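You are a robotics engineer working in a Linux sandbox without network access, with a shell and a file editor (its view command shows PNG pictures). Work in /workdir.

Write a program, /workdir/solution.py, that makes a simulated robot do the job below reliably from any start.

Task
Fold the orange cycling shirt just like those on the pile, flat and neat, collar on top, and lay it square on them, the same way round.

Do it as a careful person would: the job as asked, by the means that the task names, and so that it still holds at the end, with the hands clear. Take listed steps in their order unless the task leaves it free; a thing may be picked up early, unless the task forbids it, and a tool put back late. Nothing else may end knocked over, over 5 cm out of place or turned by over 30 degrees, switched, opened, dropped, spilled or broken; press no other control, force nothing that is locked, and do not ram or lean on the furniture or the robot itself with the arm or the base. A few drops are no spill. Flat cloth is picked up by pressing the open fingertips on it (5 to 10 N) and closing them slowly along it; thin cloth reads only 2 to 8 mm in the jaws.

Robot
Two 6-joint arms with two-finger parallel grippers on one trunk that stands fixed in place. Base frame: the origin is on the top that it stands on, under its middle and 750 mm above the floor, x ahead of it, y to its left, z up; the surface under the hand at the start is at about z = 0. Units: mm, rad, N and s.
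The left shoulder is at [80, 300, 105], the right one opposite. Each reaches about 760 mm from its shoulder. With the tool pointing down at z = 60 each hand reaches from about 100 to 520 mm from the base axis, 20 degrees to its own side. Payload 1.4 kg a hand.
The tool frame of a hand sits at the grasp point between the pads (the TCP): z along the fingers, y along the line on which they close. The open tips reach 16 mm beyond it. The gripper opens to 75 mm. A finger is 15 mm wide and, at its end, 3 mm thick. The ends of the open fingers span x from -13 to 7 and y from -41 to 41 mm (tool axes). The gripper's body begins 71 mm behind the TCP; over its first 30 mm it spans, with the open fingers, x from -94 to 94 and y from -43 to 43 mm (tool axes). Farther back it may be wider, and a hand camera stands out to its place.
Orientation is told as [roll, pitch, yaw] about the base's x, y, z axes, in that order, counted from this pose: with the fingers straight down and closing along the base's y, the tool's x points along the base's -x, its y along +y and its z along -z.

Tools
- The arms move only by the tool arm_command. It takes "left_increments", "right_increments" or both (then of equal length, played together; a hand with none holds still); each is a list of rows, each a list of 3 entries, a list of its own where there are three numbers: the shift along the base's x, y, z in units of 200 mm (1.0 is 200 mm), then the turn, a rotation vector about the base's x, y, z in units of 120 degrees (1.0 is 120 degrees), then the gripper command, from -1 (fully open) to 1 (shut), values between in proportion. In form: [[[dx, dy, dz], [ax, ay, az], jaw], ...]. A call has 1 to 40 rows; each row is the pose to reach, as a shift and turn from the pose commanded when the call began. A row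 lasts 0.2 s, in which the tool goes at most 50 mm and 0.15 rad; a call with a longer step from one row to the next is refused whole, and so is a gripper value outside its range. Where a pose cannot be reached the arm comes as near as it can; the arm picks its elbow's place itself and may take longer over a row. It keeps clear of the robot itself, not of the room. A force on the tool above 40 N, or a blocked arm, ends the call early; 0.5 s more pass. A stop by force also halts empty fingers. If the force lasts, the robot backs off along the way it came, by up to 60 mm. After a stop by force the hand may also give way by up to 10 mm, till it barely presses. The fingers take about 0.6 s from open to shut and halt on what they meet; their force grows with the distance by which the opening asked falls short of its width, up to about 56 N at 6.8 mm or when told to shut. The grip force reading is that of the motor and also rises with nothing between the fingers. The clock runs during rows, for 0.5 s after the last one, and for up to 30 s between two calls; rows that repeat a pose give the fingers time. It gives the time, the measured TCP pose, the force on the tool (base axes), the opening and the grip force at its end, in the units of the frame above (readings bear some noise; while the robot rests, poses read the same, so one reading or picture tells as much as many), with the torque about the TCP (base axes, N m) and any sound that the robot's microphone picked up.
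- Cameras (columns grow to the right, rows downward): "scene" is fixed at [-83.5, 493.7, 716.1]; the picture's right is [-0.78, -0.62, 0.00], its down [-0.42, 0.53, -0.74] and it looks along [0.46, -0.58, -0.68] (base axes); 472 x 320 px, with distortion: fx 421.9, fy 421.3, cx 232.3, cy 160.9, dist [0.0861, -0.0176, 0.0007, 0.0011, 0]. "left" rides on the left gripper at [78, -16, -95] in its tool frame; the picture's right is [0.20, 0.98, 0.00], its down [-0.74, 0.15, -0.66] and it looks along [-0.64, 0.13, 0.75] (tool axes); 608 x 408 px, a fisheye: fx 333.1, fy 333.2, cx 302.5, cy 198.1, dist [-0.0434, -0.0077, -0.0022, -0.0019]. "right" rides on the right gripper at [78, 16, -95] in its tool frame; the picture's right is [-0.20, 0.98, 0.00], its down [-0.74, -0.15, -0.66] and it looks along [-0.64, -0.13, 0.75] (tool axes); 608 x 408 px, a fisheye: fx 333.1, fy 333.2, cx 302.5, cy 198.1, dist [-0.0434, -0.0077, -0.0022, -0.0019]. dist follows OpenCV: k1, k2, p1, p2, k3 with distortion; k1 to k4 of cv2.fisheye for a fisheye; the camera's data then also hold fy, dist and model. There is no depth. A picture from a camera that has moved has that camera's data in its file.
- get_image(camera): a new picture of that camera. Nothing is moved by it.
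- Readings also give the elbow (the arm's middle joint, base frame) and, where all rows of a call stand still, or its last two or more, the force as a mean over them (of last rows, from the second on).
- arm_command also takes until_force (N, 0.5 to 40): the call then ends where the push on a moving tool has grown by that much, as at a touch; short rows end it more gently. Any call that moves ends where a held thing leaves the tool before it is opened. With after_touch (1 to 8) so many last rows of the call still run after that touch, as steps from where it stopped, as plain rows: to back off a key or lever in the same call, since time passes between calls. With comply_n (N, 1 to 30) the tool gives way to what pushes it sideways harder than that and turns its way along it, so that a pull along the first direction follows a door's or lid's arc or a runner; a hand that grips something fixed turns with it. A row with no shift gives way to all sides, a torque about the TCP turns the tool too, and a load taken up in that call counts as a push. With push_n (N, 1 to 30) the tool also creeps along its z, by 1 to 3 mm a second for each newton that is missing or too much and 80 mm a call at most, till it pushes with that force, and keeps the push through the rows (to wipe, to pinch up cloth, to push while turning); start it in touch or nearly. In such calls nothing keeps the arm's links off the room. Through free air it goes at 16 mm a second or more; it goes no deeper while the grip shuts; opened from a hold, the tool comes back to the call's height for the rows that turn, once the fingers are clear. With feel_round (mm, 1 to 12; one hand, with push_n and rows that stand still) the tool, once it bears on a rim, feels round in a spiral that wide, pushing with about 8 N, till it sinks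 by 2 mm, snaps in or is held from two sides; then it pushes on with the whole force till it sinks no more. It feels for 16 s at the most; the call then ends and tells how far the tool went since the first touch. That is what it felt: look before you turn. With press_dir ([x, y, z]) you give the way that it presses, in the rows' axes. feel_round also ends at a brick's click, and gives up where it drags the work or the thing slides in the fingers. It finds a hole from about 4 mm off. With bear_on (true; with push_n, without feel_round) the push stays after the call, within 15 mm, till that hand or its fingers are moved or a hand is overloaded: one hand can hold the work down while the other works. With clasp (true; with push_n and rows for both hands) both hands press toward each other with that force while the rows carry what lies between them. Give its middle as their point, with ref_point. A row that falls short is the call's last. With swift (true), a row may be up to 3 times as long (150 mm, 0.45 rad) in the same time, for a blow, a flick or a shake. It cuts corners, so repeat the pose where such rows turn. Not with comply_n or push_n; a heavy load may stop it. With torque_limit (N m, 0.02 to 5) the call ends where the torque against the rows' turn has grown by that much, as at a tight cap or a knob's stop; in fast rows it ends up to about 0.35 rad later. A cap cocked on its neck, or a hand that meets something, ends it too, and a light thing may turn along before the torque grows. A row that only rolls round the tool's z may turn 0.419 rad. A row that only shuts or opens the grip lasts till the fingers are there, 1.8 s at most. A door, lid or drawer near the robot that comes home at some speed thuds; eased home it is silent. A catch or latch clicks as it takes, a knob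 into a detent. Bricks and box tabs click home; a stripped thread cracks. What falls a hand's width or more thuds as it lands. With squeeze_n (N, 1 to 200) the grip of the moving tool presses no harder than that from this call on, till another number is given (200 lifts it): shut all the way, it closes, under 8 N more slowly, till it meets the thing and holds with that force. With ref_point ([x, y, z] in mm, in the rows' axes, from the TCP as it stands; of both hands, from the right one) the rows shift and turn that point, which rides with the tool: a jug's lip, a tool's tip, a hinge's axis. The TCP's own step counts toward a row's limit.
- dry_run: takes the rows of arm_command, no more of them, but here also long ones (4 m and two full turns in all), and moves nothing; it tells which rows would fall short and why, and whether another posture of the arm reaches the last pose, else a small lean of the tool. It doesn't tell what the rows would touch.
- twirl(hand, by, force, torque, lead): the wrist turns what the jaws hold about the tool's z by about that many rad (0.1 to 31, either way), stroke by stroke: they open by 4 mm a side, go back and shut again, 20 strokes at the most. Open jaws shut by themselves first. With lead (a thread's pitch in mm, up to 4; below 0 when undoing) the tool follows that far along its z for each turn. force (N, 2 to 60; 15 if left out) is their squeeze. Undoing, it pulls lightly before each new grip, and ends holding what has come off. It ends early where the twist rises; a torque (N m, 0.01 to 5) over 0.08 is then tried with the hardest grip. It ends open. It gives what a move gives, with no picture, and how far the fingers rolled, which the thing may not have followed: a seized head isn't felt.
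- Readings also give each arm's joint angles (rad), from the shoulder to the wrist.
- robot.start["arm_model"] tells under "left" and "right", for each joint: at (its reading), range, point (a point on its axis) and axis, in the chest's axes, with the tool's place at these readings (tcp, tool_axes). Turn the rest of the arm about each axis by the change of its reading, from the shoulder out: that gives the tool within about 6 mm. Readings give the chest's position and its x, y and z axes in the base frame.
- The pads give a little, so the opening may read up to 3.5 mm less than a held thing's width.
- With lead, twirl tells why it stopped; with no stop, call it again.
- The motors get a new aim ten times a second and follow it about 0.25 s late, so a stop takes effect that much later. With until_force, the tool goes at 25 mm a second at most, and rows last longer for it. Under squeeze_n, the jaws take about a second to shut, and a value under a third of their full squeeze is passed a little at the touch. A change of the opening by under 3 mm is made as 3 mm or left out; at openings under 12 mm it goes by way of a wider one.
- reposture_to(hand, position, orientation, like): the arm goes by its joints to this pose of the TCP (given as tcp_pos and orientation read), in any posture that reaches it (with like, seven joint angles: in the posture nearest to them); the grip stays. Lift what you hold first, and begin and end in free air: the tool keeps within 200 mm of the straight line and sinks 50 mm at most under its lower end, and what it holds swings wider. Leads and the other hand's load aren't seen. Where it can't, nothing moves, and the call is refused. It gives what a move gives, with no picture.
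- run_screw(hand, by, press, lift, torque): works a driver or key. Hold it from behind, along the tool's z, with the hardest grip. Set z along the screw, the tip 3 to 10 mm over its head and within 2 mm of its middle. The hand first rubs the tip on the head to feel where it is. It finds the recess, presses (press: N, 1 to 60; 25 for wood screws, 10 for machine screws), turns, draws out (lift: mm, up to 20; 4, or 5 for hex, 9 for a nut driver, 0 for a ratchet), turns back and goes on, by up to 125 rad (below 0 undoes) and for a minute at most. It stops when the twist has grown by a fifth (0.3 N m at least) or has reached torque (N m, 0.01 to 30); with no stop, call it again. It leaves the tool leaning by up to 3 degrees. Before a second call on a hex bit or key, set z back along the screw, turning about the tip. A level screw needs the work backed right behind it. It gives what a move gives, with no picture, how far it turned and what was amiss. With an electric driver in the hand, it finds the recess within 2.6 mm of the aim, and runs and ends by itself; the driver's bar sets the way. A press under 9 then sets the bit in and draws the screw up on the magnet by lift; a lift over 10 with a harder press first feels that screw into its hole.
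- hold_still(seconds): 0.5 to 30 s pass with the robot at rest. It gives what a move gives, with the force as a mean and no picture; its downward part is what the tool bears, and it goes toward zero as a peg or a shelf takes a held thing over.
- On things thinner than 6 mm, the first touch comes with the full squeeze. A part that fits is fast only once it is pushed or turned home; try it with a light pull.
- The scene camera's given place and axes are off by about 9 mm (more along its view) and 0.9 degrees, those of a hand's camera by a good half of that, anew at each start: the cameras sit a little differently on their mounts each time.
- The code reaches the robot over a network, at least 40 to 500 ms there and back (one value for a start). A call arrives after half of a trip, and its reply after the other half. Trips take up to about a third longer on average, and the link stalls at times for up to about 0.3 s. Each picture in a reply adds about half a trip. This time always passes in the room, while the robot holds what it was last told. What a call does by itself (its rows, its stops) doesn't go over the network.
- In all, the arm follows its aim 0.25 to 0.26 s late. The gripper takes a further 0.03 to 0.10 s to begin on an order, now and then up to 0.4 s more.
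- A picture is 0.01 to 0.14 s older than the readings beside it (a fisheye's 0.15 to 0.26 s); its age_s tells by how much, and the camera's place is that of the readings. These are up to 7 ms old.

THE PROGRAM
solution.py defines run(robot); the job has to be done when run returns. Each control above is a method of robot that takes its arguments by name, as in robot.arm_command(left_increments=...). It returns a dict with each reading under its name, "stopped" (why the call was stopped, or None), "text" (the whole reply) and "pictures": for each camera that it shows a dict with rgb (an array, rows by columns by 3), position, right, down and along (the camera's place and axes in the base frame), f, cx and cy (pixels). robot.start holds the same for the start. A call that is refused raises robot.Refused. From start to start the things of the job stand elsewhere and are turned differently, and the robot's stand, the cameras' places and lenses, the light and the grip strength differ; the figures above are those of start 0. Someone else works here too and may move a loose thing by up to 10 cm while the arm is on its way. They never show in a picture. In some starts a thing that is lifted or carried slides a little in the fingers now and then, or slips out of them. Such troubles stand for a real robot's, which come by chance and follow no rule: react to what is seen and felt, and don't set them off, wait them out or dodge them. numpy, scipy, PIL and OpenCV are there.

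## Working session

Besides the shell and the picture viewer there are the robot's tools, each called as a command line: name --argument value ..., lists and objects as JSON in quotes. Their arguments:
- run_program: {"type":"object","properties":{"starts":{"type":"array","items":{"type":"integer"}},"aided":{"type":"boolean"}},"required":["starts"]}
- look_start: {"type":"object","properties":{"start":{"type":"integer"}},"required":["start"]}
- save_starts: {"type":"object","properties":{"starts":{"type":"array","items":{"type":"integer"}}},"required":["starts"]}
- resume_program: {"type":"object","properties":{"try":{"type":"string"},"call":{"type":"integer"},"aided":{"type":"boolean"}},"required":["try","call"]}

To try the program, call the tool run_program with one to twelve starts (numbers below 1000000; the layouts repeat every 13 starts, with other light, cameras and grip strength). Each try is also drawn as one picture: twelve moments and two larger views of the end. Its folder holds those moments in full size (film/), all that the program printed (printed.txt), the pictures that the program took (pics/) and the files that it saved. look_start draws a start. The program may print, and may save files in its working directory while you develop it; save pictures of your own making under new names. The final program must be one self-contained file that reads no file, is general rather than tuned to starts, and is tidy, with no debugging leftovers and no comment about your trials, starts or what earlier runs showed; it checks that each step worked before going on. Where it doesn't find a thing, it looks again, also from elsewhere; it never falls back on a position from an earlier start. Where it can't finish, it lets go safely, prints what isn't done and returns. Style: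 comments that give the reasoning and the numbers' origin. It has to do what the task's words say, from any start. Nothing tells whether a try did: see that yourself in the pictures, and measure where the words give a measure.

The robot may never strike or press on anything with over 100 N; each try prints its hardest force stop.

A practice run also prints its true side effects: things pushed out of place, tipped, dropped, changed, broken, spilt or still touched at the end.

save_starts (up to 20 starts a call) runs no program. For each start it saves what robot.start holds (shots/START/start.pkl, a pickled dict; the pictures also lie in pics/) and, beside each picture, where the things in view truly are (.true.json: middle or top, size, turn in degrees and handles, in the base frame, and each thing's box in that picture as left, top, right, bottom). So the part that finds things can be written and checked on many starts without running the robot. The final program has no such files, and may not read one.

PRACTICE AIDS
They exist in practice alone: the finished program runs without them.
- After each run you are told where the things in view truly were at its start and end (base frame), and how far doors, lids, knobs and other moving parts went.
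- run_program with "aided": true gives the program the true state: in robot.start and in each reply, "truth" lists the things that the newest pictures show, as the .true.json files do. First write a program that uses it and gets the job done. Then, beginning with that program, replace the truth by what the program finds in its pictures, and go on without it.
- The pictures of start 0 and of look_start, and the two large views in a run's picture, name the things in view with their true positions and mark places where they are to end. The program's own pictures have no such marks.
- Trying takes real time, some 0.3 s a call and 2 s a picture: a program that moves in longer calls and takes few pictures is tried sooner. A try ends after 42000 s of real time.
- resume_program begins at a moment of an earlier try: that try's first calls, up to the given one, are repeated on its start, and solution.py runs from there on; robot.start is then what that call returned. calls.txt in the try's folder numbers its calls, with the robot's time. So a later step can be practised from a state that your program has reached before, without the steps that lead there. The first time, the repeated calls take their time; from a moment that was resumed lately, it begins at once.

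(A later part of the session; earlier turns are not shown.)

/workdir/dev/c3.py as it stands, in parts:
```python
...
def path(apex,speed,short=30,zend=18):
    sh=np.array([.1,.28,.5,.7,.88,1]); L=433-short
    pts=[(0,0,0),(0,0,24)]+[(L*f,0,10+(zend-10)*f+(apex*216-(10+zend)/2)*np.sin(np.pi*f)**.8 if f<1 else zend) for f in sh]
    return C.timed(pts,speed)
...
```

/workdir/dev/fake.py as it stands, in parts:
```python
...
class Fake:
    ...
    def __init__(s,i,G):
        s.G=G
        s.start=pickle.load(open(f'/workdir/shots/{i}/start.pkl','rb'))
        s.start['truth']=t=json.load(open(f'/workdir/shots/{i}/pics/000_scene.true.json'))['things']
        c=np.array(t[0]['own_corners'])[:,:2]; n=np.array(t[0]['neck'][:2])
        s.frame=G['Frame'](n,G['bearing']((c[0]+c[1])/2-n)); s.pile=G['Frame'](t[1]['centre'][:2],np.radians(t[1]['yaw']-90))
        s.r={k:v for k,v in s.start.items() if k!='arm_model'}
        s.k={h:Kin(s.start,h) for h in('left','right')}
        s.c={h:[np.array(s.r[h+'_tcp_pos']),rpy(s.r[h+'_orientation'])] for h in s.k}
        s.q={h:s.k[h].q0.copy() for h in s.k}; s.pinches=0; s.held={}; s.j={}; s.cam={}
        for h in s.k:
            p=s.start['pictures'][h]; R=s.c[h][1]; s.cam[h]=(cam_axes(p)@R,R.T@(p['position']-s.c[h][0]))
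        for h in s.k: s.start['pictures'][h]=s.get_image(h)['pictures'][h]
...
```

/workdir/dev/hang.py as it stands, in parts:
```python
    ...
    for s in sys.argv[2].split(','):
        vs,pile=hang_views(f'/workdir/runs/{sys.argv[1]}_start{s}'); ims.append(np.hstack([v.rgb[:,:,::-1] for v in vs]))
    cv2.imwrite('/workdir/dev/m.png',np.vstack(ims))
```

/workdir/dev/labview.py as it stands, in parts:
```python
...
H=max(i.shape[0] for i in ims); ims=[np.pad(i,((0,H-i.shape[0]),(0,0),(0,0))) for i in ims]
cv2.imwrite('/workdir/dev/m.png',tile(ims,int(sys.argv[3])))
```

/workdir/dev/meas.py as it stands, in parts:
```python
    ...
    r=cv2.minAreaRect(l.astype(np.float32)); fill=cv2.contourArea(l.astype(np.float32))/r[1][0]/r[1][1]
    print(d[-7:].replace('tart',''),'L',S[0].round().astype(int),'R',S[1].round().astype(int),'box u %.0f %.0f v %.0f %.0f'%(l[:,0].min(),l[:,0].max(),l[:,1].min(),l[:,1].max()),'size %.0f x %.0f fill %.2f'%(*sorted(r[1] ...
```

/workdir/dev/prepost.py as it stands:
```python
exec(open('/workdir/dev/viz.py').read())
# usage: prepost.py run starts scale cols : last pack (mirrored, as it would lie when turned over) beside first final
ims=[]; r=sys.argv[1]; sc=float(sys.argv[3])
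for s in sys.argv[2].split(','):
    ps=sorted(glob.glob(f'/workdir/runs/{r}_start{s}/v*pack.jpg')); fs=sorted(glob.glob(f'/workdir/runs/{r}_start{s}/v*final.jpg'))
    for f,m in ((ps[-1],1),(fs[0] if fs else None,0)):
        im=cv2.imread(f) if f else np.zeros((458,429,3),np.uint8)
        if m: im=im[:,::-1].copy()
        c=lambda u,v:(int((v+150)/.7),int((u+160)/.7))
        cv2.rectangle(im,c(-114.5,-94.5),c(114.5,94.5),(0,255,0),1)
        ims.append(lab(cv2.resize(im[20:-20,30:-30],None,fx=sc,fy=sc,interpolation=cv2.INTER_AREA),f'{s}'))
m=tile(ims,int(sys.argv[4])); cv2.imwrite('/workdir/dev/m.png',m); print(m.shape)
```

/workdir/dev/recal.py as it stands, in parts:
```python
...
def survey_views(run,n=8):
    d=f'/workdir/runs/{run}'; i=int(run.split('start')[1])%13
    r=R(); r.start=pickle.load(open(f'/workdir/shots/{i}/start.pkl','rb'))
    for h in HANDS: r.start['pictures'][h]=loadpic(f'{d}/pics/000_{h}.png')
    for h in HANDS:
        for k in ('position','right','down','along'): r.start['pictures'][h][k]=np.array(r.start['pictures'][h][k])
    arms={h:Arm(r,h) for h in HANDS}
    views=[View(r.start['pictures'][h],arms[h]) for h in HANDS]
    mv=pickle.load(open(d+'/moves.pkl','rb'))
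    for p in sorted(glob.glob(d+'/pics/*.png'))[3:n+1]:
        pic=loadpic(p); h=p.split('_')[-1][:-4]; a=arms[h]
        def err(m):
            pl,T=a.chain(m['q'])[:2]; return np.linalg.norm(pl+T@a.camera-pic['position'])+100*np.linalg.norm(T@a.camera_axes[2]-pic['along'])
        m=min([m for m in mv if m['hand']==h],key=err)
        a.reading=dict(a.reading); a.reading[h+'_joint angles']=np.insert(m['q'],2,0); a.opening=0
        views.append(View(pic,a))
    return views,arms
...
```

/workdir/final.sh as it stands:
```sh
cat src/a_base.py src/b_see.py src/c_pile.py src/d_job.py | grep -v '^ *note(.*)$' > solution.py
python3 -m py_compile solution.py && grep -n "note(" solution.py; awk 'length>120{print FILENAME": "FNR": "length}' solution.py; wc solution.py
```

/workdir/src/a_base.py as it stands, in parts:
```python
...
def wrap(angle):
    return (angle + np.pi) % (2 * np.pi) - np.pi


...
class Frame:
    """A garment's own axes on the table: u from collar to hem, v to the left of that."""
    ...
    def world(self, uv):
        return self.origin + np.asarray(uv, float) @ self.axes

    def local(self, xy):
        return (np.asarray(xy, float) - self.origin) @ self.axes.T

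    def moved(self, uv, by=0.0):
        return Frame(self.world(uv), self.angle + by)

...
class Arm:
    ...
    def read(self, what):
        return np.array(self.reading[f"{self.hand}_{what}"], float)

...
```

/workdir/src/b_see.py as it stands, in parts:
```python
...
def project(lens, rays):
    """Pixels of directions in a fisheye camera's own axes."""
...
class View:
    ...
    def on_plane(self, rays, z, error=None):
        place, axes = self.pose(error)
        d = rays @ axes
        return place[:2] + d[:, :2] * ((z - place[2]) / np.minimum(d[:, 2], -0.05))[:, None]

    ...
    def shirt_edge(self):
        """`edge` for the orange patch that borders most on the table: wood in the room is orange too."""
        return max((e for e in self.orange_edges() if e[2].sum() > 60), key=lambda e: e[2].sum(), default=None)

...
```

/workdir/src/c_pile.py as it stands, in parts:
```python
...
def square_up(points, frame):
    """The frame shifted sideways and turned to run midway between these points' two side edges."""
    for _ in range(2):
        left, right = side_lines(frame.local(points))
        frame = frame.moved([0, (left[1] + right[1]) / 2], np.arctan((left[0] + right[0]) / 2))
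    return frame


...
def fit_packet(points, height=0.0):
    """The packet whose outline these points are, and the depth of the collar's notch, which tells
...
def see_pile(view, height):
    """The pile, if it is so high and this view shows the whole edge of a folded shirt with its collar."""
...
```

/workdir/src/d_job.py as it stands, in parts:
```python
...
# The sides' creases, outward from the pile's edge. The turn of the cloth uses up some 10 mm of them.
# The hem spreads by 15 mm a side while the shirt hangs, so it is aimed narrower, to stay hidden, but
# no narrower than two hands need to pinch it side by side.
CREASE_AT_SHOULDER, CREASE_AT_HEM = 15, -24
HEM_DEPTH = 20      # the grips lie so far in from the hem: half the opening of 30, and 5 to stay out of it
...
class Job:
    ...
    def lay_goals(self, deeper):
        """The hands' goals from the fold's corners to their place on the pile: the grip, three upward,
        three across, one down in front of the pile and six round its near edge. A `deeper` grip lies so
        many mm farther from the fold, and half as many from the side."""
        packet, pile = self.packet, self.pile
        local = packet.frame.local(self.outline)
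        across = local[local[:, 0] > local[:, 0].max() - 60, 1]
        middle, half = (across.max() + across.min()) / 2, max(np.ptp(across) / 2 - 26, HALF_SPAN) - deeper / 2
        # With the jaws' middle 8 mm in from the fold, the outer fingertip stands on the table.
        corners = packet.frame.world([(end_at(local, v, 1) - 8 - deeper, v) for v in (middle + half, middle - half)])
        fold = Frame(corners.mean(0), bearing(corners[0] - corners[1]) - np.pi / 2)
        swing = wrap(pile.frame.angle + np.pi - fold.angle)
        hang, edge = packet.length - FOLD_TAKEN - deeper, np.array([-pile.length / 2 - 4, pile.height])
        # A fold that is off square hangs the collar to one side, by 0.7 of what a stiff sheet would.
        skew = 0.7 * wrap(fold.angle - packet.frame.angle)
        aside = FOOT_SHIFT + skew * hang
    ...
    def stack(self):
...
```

View /workdir/runs/039_start115/film.png

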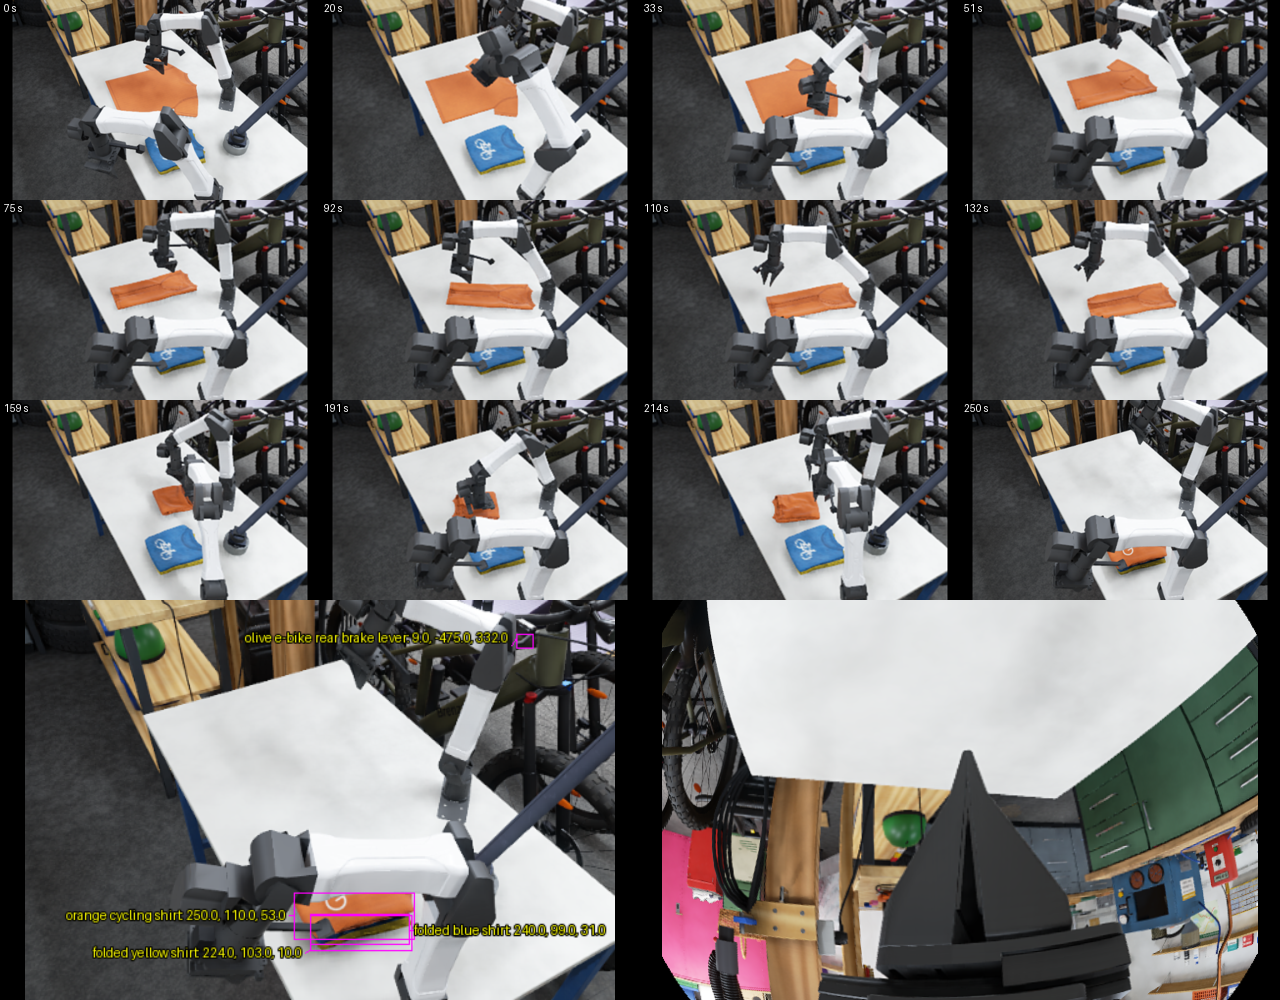

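```bash
cd /workdir; cat > dev/check.py <<'E'
"""Top views of the bare pile and of the shirt on it, from a hook-free run's pictures, with measures."""
import sys,glob,json,cv2,numpy as np
sys.path.insert(0,'/workdir/old'); import final39 as S
class V(S.View):
    def __init__(s,f):
        j=json.load(open(f[:-4]+'.json')); s.rgb=cv2.imread(f)[:,:,::-1].copy(); s.lens=j; s.shut=True; s.f=f
        s.arm=type('A',(),{'hand':'left' if 'left' in f else 'right'})
        s.P=np.array(j['position'],float); s.A=np.array([j['right'],j['down'],j['along']],float)
    def pose(s,e=None): return s.P,s.A
def top(v,fr,z,res=.7):
    U,W=np.meshgrid(np.arange(-160,160,res),np.arange(-150,150,res),indexing='ij')
    uv=S.project(v.lens,(np.dstack([fr.world(np.stack([U,W],-1)),np.full(U.shape,z)])-v.P)@v.A.T).astype(np.float32)
    return cv2.remap(np.ascontiguousarray(v.rgb[:,:,::-1]),uv[...,0],uv[...,1],cv2.INTER_CUBIC)
tiles=[]
for d in sorted(glob.glob(f'/workdir/runs/{sys.argv[1]}_start*')):
    fs=sorted(f for f in glob.glob(d+'/pics/*.png') if 'scene' not in f)
    vs=[v for v in map(V,fs[-22:]) if v.P[2]>400]
    piles=[(i,S.see_pile(v,42)) for i,v in enumerate(vs)]; piles=[(i,p) for i,p in piles if p]
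    i0,p0=piles[-1]
    # the first high view after that in which the orange lies over the pile
    for i in range(i0+1,len(vs)):
        e=vs[i].shirt_edge()
        if e is None: continue
        pts=vs[i].on_plane(e[0][e[1]],51)
        if np.linalg.norm(pts.mean(0)-p0.frame.origin)<70: break
    v=vs[i]; same=[(k,p) for k,p in piles if vs[k].arm.hand==v.arm.hand and np.linalg.norm(p.frame.origin-p0.frame.origin)<45]
    k,p=same[-1] if same else (i0,p0)
    loc=p.frame.local(pts); sc=220/p.length
    # size in the shirt's own frame, scaled by the pile's known outline (220 long)
    own=S.square_up(pts,p.frame).local(pts)*sc
    u0,u1=np.percentile(own[:,0],[.3,99.7]); v0,v1=np.percentile(own[:,1],[.3,99.7]); b=loc*sc
    print(d[-3:],'same cam' if same else 'OTHER CAM','dP %.0f'%np.linalg.norm(v.P-vs[k].P),'size %.0f x %.0f'%(v1-v0,u1-u0),
      'beyond pile edges: collar %+.0f fold %+.0f sides %+.0f %+.0f'%(-b[:,0].min()-114.5,b[:,0].max()-114.5,-b[:,1].min()-94.5,b[:,1].max()-94.5),
      'turn %.0f'%np.degrees(S.wrap(S.square_up(pts,p.frame).angle-p.frame.angle)),'scale %.2f'%sc)
    im=top(v,p.frame,52)
    cv2.rectangle(im,(int((150-94.5/sc)/.7),int((160-114.5/sc)/.7)),(int((150+94.5/sc)/.7),int((160+114.5/sc)/.7)),(0,255,0),1)
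    cv2.putText(im,d[-3:],(4,22),0,.8,(0,0,0),2); tiles.append(cv2.resize(im,None,fx=.85,fy=.85,interpolation=cv2.INTER_AREA))
while len(tiles)%4: tiles.append(tiles[0]*0)
cv2.imwrite('/workdir/dev/m.png',np.vstack([np.hstack(tiles[i:i+4]) for i in range(0,len(tiles),4)]))
E
python3 dev/check.py 039
```

```text
115 same cam dP 3 size 197 x 236 beyond pile edges: collar +2 fold +5 sides +2 +7 turn -0 scale 0.97
116 same cam dP 3 size 208 x 241 beyond pile edges: collar +7 fold +6 sides +6 +13 turn 0 scale 0.97
117 same cam dP 22 size 197 x 230 beyond pile edges: collar +11 fold -10 sides -5 +13 turn -3 scale 1.00
118 same cam dP 8 size 206 x 233 beyond pile edges: collar +15 fold -8 sides +14 +4 turn 2 scale 0.98
119 same cam dP 9 size 212 x 234 beyond pile edges: collar +12 fold -6 sides +6 +17 turn 2 scale 0.99
120 same cam dP 22 size 207 x 234 beyond pile edges: collar +2 fold +6 sides +7 +12 turn -3 scale 0.96
121 same cam dP 5 size 186 x 240 beyond pile edges: collar +12 fold +0 sides -1 -2 turn -1 scale 0.98
122 same cam dP 17 size 194 x 234 beyond pile edges: collar +9 fold -2 sides +13 -8 turn 1 scale 1.01
123 same cam dP 84 size 210 x 239 beyond pile edges: collar +3 fold +7 sides -3 +24 turn -0 scale 1.03
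124 same cam dP 32 size 201 x 227 beyond pile edges: collar -4 fold +10 sides -4 +18 turn -6 scale 0.98
126 OTHER CAM dP 77 size 177 x 226 beyond pile edges: collar +35 fold -38 sides -28 +22 turn -7 scale 0.94
127 same cam dP 7 size 202 x 250 beyond pile edges: collar +0 fold +18 sides +16 +1 turn -5 scale 1.03
```

View /workdir/dev/m.png

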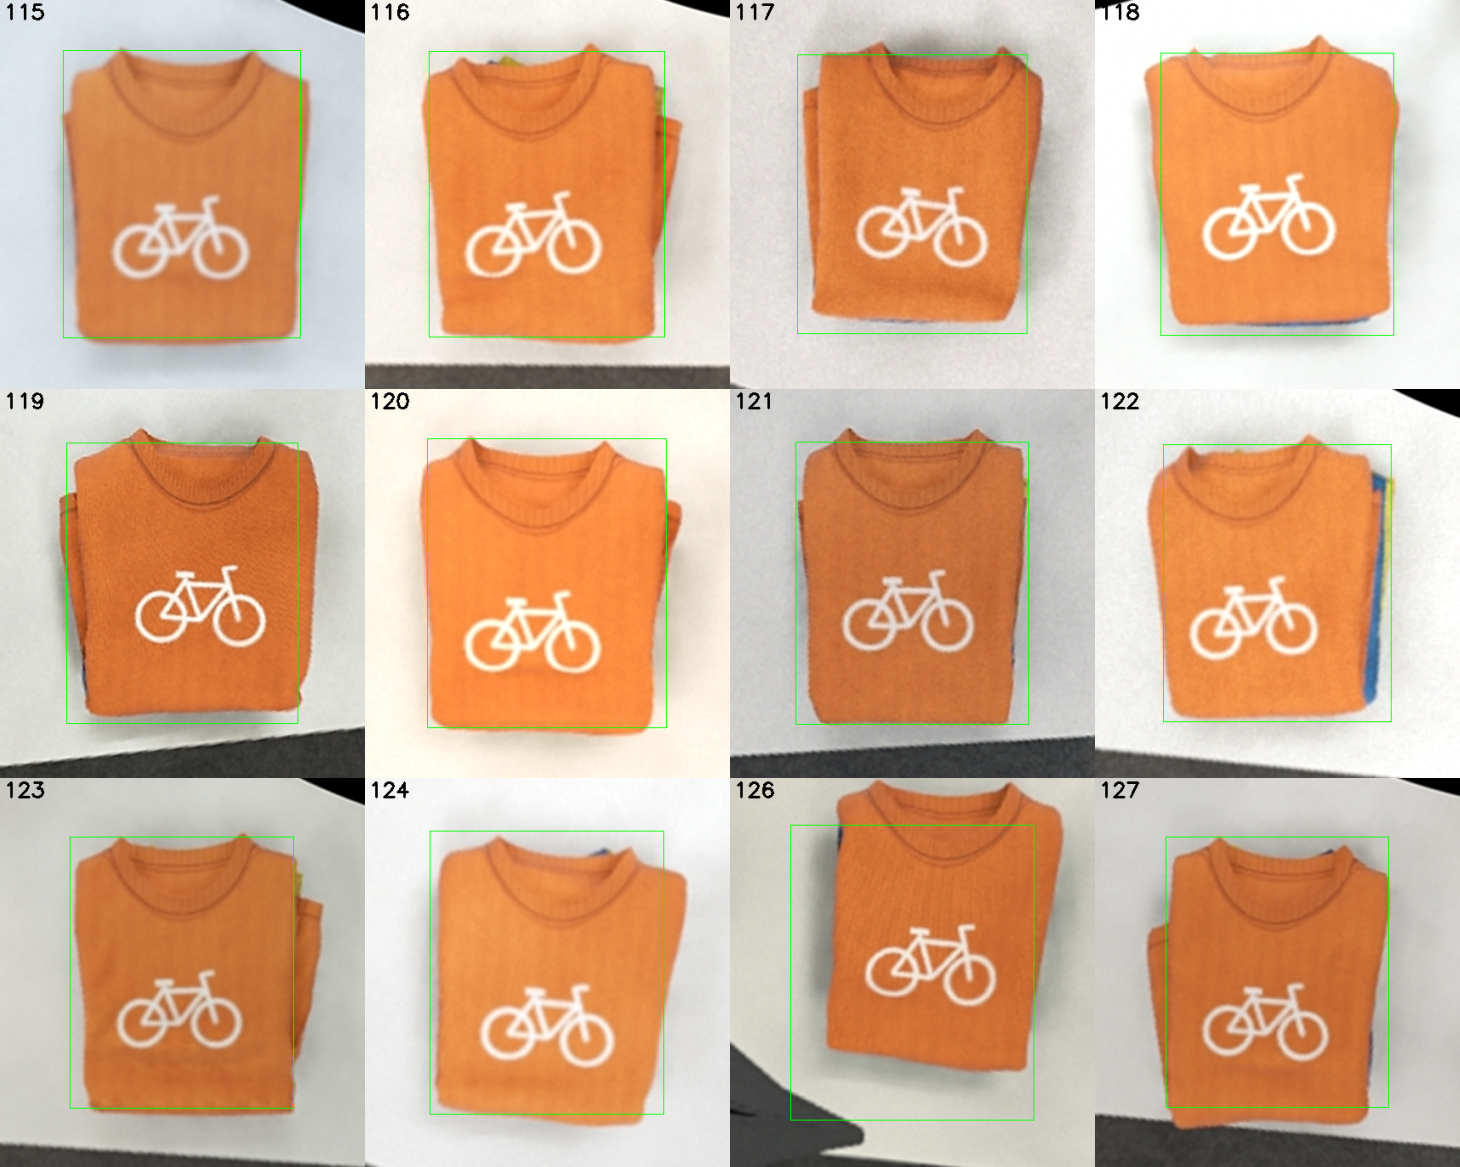

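```bash
cd /workdir; cat > dev/check2.py <<'E'
import sys; src=open('/workdir/dev/check.py').read(); exec(src[:src.index('tiles=[]')])
rows=[]
for s in sys.argv[2].split(','):
    d=f'/workdir/runs/{sys.argv[1]}_start{s}'
    fs=sorted(f for f in glob.glob(d+'/pics/*.png') if 'scene' not in f)
    strip=pack=None
    for v in map(V,fs[10:]):
        if v.P[2]<400: continue
        e=v.shirt_edge()
        if e is None or e[1].mean()<.85: continue
        pts=v.on_plane(e[0][e[1]],6); c,size,deg=cv2.minAreaRect(pts.astype(np.float32))
        if max(size)>380 and min(size)<230: strip=(v,pts,c,size,deg)
        elif max(size)<290 and S.see_pile(v,42) is not None or (max(size)<290 and pack is None): pack=(v,pts)
    v,pts,c,size,deg=strip; fr=S.Frame(c,np.radians(deg+(90 if size[1]>size[0] else 0)))
    if fr.axes[0][0]<0: fr=fr.moved([0,0],np.pi)
    fr=S.square_up(pts,fr); a=top(v,fr.moved([75,0]),6)
    v,pts=pack; p,_=S.fit_packet(v.on_plane(v.shirt_edge()[0],9)); b=top(v,p.frame,12)
    for im in (a,b): cv2.putText(im,s,(4,22),0,.8,(0,0,0),2)
    rows.append(np.vstack([a,b]))
im=np.hstack(rows); cv2.imwrite('/workdir/dev/m.png',cv2.resize(im,None,fx=.56,fy=.56,interpolation=cv2.INTER_AREA))
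E
python3 dev/check2.py 039 116,123,127,119,120,122; cp dev/m.png dev/ma.png; python3 dev/prepost.py 035 102,103,108,110,114,104 0.56 6; python3 -c "
import cv2,numpy as np
a=cv2.imread('dev/ma.png');b=cv2.imread('dev/m.png');w=max(a.shape[1],b.shape[1])
cv2.imwrite('dev/mb.png',np.vstack([np.pad(x,((0,0),(0,w-x.shape[1]),(0,0))) for x in (a,b)]))"
```

```text
(472, 1254, 3)
```

View /workdir/dev/mb.png

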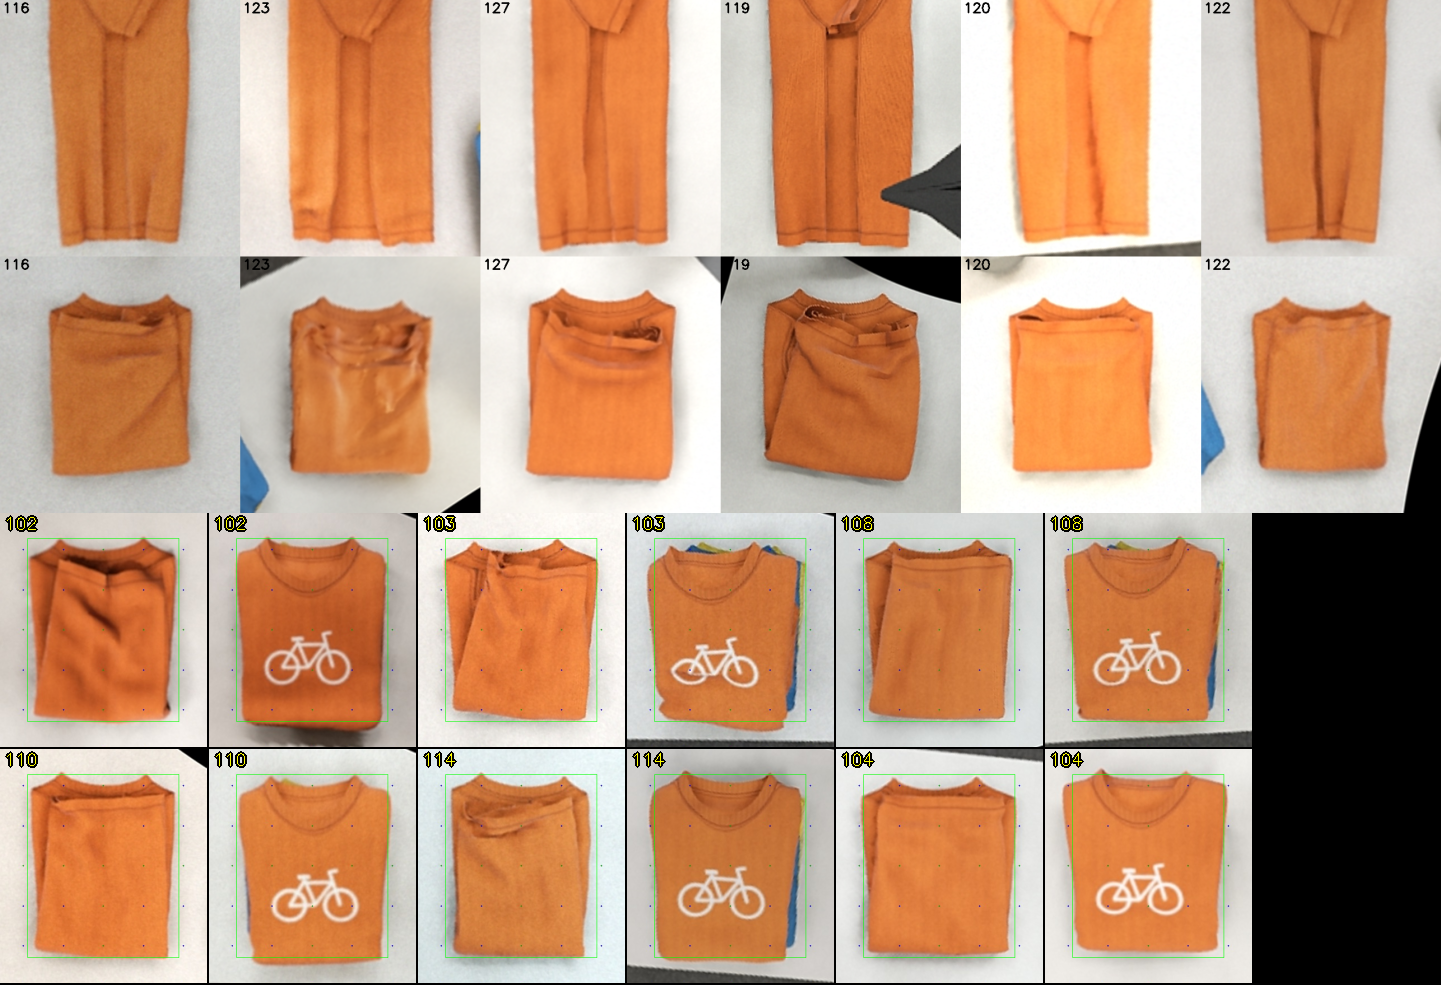

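```bash
cd /workdir; cp -r src old/src39; sed -i 's/^CREASE_AT_SHOULDER, CREASE_AT_HEM = 15, -24/CREASE_AT_SHOULDER, CREASE_AT_HEM = 16, -28/; s|max(np.ptp(across) / 2 - 26, HALF_SPAN)|max(np.ptp(across) / 2 - 23, HALF_SPAN)|' src/d_job.py
python3 - <<'E'
p='src/d_job.py'; s=open(p).read()
a='''# The hem spreads by 15 mm a side while the shirt hangs, so it is aimed narrower, to stay hidden, but
# no narrower than two hands need to pinch it side by side.
'''
b='''# The hem spreads by up to 25 mm a side while the shirt hangs, so it is aimed narrower, to stay hidden,
# but no narrower than two hands need to pinch it side by side.
'''
assert s.count(a)==1; open(p,'w').write(s.replace(a,b))
E
sh final.sh; diff old/final39.py solution.py
```

```text
 1701 11690 89121 solution.py
1065,1067c1065,1067
< # The hem spreads by 15 mm a side while the shirt hangs, so it is aimed narrower, to stay hidden, but
< # no narrower than two hands need to pinch it side by side.
< CREASE_AT_SHOULDER, CREASE_AT_HEM = 15, -24
---
> # The hem spreads by up to 25 mm a side while the shirt hangs, so it is aimed narrower, to stay hidden,
> # but no narrower than two hands need to pinch it side by side.
> CREASE_AT_SHOULDER, CREASE_AT_HEM = 16, -28
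1586c1586
<         middle, half = (across.max() + across.min()) / 2, max(np.ptp(across) / 2 - 26, HALF_SPAN) - deeper / 2
---
>         middle, half = (across.max() + across.min()) / 2, max(np.ptp(across) / 2 - 23, HALF_SPAN) - deeper / 2
```

run_program --starts '[128,129,130,131,132,133,134,135,136,137,138,140]'

```text
start 128: the program ran to its end; ended at 245 s after 122 calls; force stops 0; side effects: none; picture: runs/040_start128/film.png
truly, at the start (base frame, mm): orange cycling shirt middle [431.0, -251.0, 2.0], its own corners (two of the hem, then the upper outer ends) [[508.0, 24.0, 2.0], [716.0, -235.0, 2.0], [500.0, -519.0, 3.0], [184.0, -126.0, 3.0]], the middle of its top edge [273.0, -378.0, 2.0], 100% lying open; folded blue shirt middle [240.0, 99.0, 31.0], turned 129.0 degrees; folded yellow shirt middle [224.0, 103.0, 10.0], turned 126.0 degrees
truly, at the end (base frame, mm): orange cycling shirt middle [255.0, 106.0, 54.0], its own corners (two of the hem, then the upper outer ends) [[187.0, 55.0, 60.0], [167.0, 86.0, 48.0], [254.0, 33.0, 55.0], [171.0, 105.0, 62.0]], the middle of its top edge [168.0, 25.0, 43.0], 28% lying open; folded blue shirt middle [240.0, 99.0, 31.0], turned 129.0 degrees; folded yellow shirt middle [224.0, 103.0, 10.0], turned 126.0 degrees
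truly, parts that move: olive e-bike rear brake lever turns from 0 (shut) to 24 (open) degrees: -0 at the start, -0 to -0 on the way, -0 at the end

start 129: the program ran to its end; ended at 243 s after 122 calls; force stops 0; side effects: none; picture: runs/040_start129/film.png
truly, at the start (base frame, mm): orange cycling shirt middle [420.0, -245.0, 2.0], its own corners (two of the hem, then the upper outer ends) [[440.0, 39.0, 2.0], [696.0, -173.0, 2.0], [542.0, -494.0, 3.0], [153.0, -173.0, 3.0]], the middle of its top edge [291.0, -401.0, 2.0], 100% lying open; folded blue shirt middle [284.0, 119.0, 31.0], turned 134.0 degrees; folded yellow shirt middle [270.0, 119.0, 10.0], turned 132.0 degrees
truly, at the end (base frame, mm): orange cycling shirt middle [288.0, 127.0, 55.0], its own corners (two of the hem, then the upper outer ends) [[272.0, 20.0, 48.0], [217.0, 83.0, 49.0], [292.0, 46.0, 58.0], [203.0, 131.0, 64.0]], the middle of its top edge [200.0, 56.0, 43.0], 26% lying open; folded blue shirt middle [284.0, 119.0, 31.0], turned 135.0 degrees
truly, parts that move: olive e-bike rear brake lever turns from 0 (shut) to 24 (open) degrees: -0 at the start, -0 to -0 on the way, -0 at the end

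start 130: the program ran to its end; ended at 346 s after 165 calls; force stops 0; side effects: none; picture: runs/040_start130/film.png
truly, at the start (base frame, mm): orange cycling shirt middle [280.0, -11.0, 2.0], its own corners (two of the hem, then the upper outer ends) [[526.0, 133.0, 2.0], [495.0, -199.0, 2.0], [143.0, -252.0, 3.0], [189.0, 251.0, 3.0]], the middle of its top edge [78.0, 8.0, 2.0], 100% lying open; folded blue shirt middle [341.0, 448.0, 31.0], turned 63.0 degrees; folded yellow shirt middle [337.0, 455.0, 10.0], turned 60.0 degrees
truly, at the end (base frame, mm): orange cycling shirt middle [354.0, 450.0, 54.0], its own corners (two of the hem, then the upper outer ends) [[250.0, 459.0, 45.0], [283.0, 509.0, 50.0], [284.0, 443.0, 50.0], [333.0, 527.0, 60.0]], the middle of its top edge [249.0, 494.0, 42.0], 27% lying open; folded blue shirt middle [357.0, 454.0, 31.0], turned 63.0 degrees
truly, parts that move: olive e-bike rear brake lever turns from 0 (shut) to 24 (open) degrees: -0 at the start, -0 to -0 on the way, -0 at the end

start 131: the program ran to its end; ended at 308 s after 178 calls; force stops 0; side effects: none; picture: runs/040_start131/film.png
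truly, at the start (base frame, mm): orange cycling shirt middle [297.0, 34.0, 2.0], its own corners (two of the hem, then the upper outer ends) [[529.0, 200.0, 2.0], [528.0, -133.0, 2.0], [182.0, -218.0, 3.0], [183.0, 287.0, 3.0]], the middle of its top edge [94.0, 34.0, 2.0], 100% lying open; folded blue shirt middle [287.0, 499.0, 31.0], turned 101.0 degrees; folded yellow shirt middle [273.0, 498.0, 10.0], turned 99.0 degrees
truly, at the end (base frame, mm): orange cycling shirt middle [277.0, 475.0, 54.0], its own corners (two of the hem, then the upper outer ends) [[199.0, 424.0, 45.0], [199.0, 480.0, 48.0], [234.0, 408.0, 54.0], [214.0, 509.0, 62.0]], the middle of its top edge [167.0, 441.0, 43.0], 27% lying open; folded blue shirt middle [272.0, 478.0, 31.0], turned 103.0 degrees; folded yellow shirt middle [259.0, 472.0, 10.0], turned 100.0 degrees
truly, parts that move: olive e-bike rear brake lever turns from 0 (shut) to 24 (open) degrees: -0 at the start, -0 to -0 on the way, -0 at the end

start 132: the program ran to its end; ended at 275 s after 161 calls; force stops 0; side effects: none; picture: runs/040_start132/film.png
truly, at the start (base frame, mm): orange cycling shirt middle [274.0, -3.0, 2.0], its own corners (two of the hem, then the upper outer ends) [[509.0, 159.0, 2.0], [502.0, -174.0, 2.0], [154.0, -253.0, 3.0], [164.0, 252.0, 3.0]], the middle of its top edge [71.0, 1.0, 2.0], 100% lying open; folded blue shirt middle [323.0, 481.0, 31.0], turned 121.0 degrees; folded yellow shirt middle [310.0, 486.0, 10.0], turned 118.0 degrees
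truly, at the end (base frame, mm): orange cycling shirt middle [321.0, 477.0, 53.0], its own corners (two of the hem, then the upper outer ends) [[262.0, 405.0, 55.0], [212.0, 476.0, 47.0], [279.0, 417.0, 58.0], [255.0, 478.0, 56.0]], the middle of its top edge [231.0, 410.0, 43.0], 29% lying open; folded blue shirt middle [321.0, 471.0, 31.0], turned 122.0 degrees; folded yellow shirt middle [311.0, 473.0, 10.0], turned 119.0 degrees
truly, parts that move: olive e-bike rear brake lever turns from 0 (shut) to 24 (open) degrees: -0 at the start, -0 to -0 on the way, -0 at the end

start 133: the program ran to its end; ended at 285 s after 183 calls; force stops 0; side effects: none; picture: runs/040_start133/film.png
truly, at the start (base frame, mm): orange cycling shirt middle [297.0, 11.0, 2.0], its own corners (two of the hem, then the upper outer ends) [[521.0, 187.0, 2.0], [535.0, -146.0, 2.0], [193.0, -246.0, 3.0], [172.0, 258.0, 3.0]], the middle of its top edge [94.0, 2.0, 2.0], 100% lying open; folded blue shirt middle [295.0, 458.0, 31.0], turned 63.0 degrees; folded yellow shirt middle [292.0, 465.0, 10.0], turned 60.0 degrees
truly, at the end (base frame, mm): orange cycling shirt middle [305.0, 444.0, 53.0], its own corners (two of the hem, then the upper outer ends) [[215.0, 453.0, 50.0], [246.0, 525.0, 51.0], [239.0, 436.0, 58.0], [251.0, 494.0, 53.0]], the middle of its top edge [196.0, 480.0, 43.0], 29% lying open
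truly, parts that move: olive e-bike rear brake lever turns from 0 (shut) to 24 (open) degrees: -0 at the start, -0 to -0 on the way, -0 at the end

start 134: the program ran to its end; ended at 226 s after 122 calls; force stops 0; side effects: none; picture: runs/040_start134/film.png
truly, at the start (base frame, mm): orange cycling shirt middle [429.0, -236.0, 2.0], its own corners (two of the hem, then the upper outer ends) [[448.0, 49.0, 2.0], [705.0, -163.0, 2.0], [552.0, -485.0, 3.0], [162.0, -165.0, 3.0]], the middle of its top edge [301.0, -393.0, 2.0], 100% lying open; folded blue shirt middle [285.0, 125.0, 31.0], turned 130.0 degrees; folded yellow shirt middle [269.0, 127.0, 10.0], turned 128.0 degrees
truly, at the end (base frame, mm): orange cycling shirt middle [295.0, 137.0, 53.0], its own corners (two of the hem, then the upper outer ends) [[283.0, 51.0, 44.0], [204.0, 116.0, 49.0], [268.0, 57.0, 43.0], [201.0, 144.0, 58.0]], the middle of its top edge [197.0, 52.0, 42.0], 31% lying open; folded blue shirt middle [285.0, 125.0, 31.0], turned 130.0 degrees
truly, parts that move: olive e-bike rear brake lever turns from 0 (shut) to 24 (open) degrees: -0 at the start, -0 to -0 on the way, -0 at the end

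start 135: the program ran to its end; ended at 236 s after 122 calls; force stops 0; side effects: none; picture: runs/040_start135/film.png
truly, at the start (base frame, mm): orange cycling shirt middle [410.0, -261.0, 2.0], its own corners (two of the hem, then the upper outer ends) [[453.0, 22.0, 2.0], [691.0, -211.0, 2.0], [510.0, -519.0, 3.0], [149.0, -166.0, 3.0]], the middle of its top edge [268.0, -405.0, 2.0], 100% lying open; folded blue shirt middle [271.0, 107.0, 31.0], turned 139.0 degrees; folded yellow shirt middle [258.0, 101.0, 10.0], turned 136.0 degrees
truly, at the end (base frame, mm): orange cycling shirt middle [276.0, 117.0, 54.0], its own corners (two of the hem, then the upper outer ends) [[232.0, 33.0, 51.0], [191.0, 75.0, 51.0], [284.0, 36.0, 52.0], [193.0, 114.0, 63.0]], the middle of its top edge [204.0, 26.0, 43.0], 27% lying open; folded blue shirt middle [271.0, 107.0, 31.0], turned 139.0 degrees
truly, parts that move: olive e-bike rear brake lever turns from 0 (shut) to 24 (open) degrees: -0 at the start, -0 to -0 on the way, -0 at the end

start 136: the program ran to its end; ended at 225 s after 122 calls; force stops 0; side effects: none; picture: runs/040_start136/film.png
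truly, at the start (base frame, mm): orange cycling shirt middle [468.0, -263.0, 2.0], its own corners (two of the hem, then the upper outer ends) [[584.0, -2.0, 2.0], [752.0, -290.0, 2.0], [497.0, -537.0, 2.0], [241.0, -103.0, 3.0]], the middle of its top edge [293.0, -365.0, 2.0], 100% lying open; folded blue shirt middle [270.0, 106.0, 31.0], turned 137.0 degrees; folded yellow shirt middle [257.0, 103.0, 10.0], turned 135.0 degrees
truly, at the end (base frame, mm): orange cycling shirt middle [271.0, 120.0, 55.0], its own corners (two of the hem, then the upper outer ends) [[222.0, 40.0, 50.0], [184.0, 102.0, 55.0], [275.0, 41.0, 62.0], [187.0, 117.0, 61.0]], the middle of its top edge [190.0, 39.0, 43.0], 26% lying open; folded blue shirt middle [270.0, 106.0, 31.0], turned 137.0 degrees; folded yellow shirt middle [257.0, 103.0, 10.0], turned 135.0 degrees
truly, parts that move: olive e-bike rear brake lever turns from 0 (shut) to 24 (open) degrees: -0 at the start, -0 to -0 on the way, -0 at the end

start 137: the program ran to its end; ended at 319 s after 186 calls; force stops 0; side effects: none; picture: runs/040_start137/film.png
truly, at the start (base frame, mm): orange cycling shirt middle [278.0, -9.0, 2.0], its own corners (two of the hem, then the upper outer ends) [[511.0, 155.0, 2.0], [508.0, -178.0, 2.0], [160.0, -260.0, 3.0], [167.0, 244.0, 3.0]], the middle of its top edge [75.0, -7.0, 2.0], 100% lying open; folded blue shirt middle [282.0, 479.0, 31.0], turned 66.0 degrees; folded yellow shirt middle [277.0, 485.0, 10.0], turned 64.0 degrees
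truly, at the end (base frame, mm): orange cycling shirt middle [295.0, 481.0, 53.0], its own corners (two of the hem, then the upper outer ends) [[199.0, 492.0, 52.0], [226.0, 550.0, 49.0], [230.0, 452.0, 52.0], [258.0, 549.0, 60.0]], the middle of its top edge [185.0, 519.0, 43.0], 28% lying open
truly, parts that move: olive e-bike rear brake lever turns from 0 (shut) to 24 (open) degrees: -0 at the start, -0 to -0 on the way, -0 at the end

start 138: the program ran to its end; ended at 355 s after 194 calls; force stops 0; side effects: none; picture: runs/040_start138/film.png
truly, at the start (base frame, mm): orange cycling shirt middle [284.0, -15.0, 2.0], its own corners (two of the hem, then the upper outer ends) [[499.0, 173.0, 2.0], [530.0, -159.0, 2.0], [193.0, -277.0, 3.0], [146.0, 226.0, 3.0]], the middle of its top edge [82.0, -34.0, 2.0], 100% lying open; folded blue shirt middle [338.0, 400.0, 31.0], turned 86.0 degrees; folded yellow shirt middle [328.0, 412.0, 10.0], turned 83.0 degrees
truly, at the end (base frame, mm): orange cycling shirt middle [335.0, 401.0, 55.0], its own corners (two of the hem, then the upper outer ends) [[247.0, 379.0, 45.0], [251.0, 422.0, 49.0], [267.0, 357.0, 57.0], [288.0, 459.0, 65.0]], the middle of its top edge [218.0, 394.0, 42.0], 27% lying open; folded blue shirt middle [331.0, 399.0, 31.0], turned 89.0 degrees; folded yellow shirt middle [320.0, 404.0, 10.0], turned 86.0 degrees
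truly, parts that move: olive e-bike rear brake lever turns from 0 (shut) to 24 (open) degrees: -0 at the start, -0 to -0 on the way, -0 at the end

start 140: the program ran to its end; ended at 241 s after 121 calls; force stops 0; side effects: none; picture: runs/040_start140/film.png
truly, at the start (base frame, mm): orange cycling shirt middle [448.0, -278.0, 2.0], its own corners (two of the hem, then the upper outer ends) [[526.0, -3.0, 2.0], [733.0, -264.0, 2.0], [516.0, -546.0, 3.0], [202.0, -151.0, 3.0]], the middle of its top edge [290.0, -404.0, 2.0], 100% lying open; folded blue shirt middle [266.0, 142.0, 31.0], turned 139.0 degrees; folded yellow shirt middle [253.0, 136.0, 10.0], turned 136.0 degrees
truly, at the end (base frame, mm): orange cycling shirt middle [270.0, 150.0, 54.0], its own corners (two of the hem, then the upper outer ends) [[239.0, 59.0, 45.0], [170.0, 138.0, 56.0], [271.0, 65.0, 52.0], [184.0, 149.0, 61.0]], the middle of its top edge [188.0, 67.0, 43.0], 27% lying open; folded blue shirt middle [266.0, 142.0, 31.0], turned 139.0 degrees; folded yellow shirt middle [253.0, 136.0, 10.0], turned 136.0 degrees
truly, parts that move: olive e-bike rear brake lever turns from 0 (shut) to 24 (open) degrees: -0 at the start, -0 to -0 on the way, -0 at the end
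```

```bash
cd /workdir; python3 dev/check.py 040; cat runs/040_start*/printed.txt
```

```text
128 same cam dP 9 size 191 x 238 beyond pile edges: collar +5 fold +6 sides +7 -4 turn -0 scale 0.96
129 same cam dP 4 size 188 x 232 beyond pile edges: collar +9 fold +3 sides -9 +7 turn -5 scale 0.97
130 OTHER CAM dP 78 size 183 x 226 beyond pile edges: collar +7 fold -9 sides +20 -25 turn 0 scale 0.99
131 OTHER CAM dP 209 size 201 x 255 beyond pile edges: collar -22 fold +52 sides -27 +39 turn -1 scale 0.98
132 same cam dP 10 size 212 x 230 beyond pile edges: collar +5 fold -3 sides +6 +17 turn -1 scale 0.99
133 same cam dP 9 size 204 x 233 beyond pile edges: collar +4 fold +0 sides +15 +1 turn 1 scale 1.00
134 same cam dP 9 size 202 x 255 beyond pile edges: collar +11 fold +11 sides +10 +7 turn -3 scale 1.02
135 same cam dP 2 size 191 x 236 beyond pile edges: collar +2 fold +5 sides +2 +1 turn 0 scale 1.01
136 same cam dP 5 size 191 x 232 beyond pile edges: collar +3 fold +4 sides -9 +11 turn -2 scale 1.02
137 same cam dP 5 size 197 x 234 beyond pile edges: collar +9 fold -1 sides +5 +3 turn -1 scale 0.95
138 OTHER CAM dP 70 size 194 x 235 beyond pile edges: collar +19 fold -12 sides +14 -8 turn 2 scale 0.98
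140 same cam dP 50 size 201 x 236 beyond pile edges: collar +13 fold -3 sides +4 +9 turn -3 scale 1.01
```

```bash
cd /workdir; cp solution.py old/final40.py; cp -r src old/src40; cmp solution.py runs/040_start128/solution.py && echo same
```

```text
same
```

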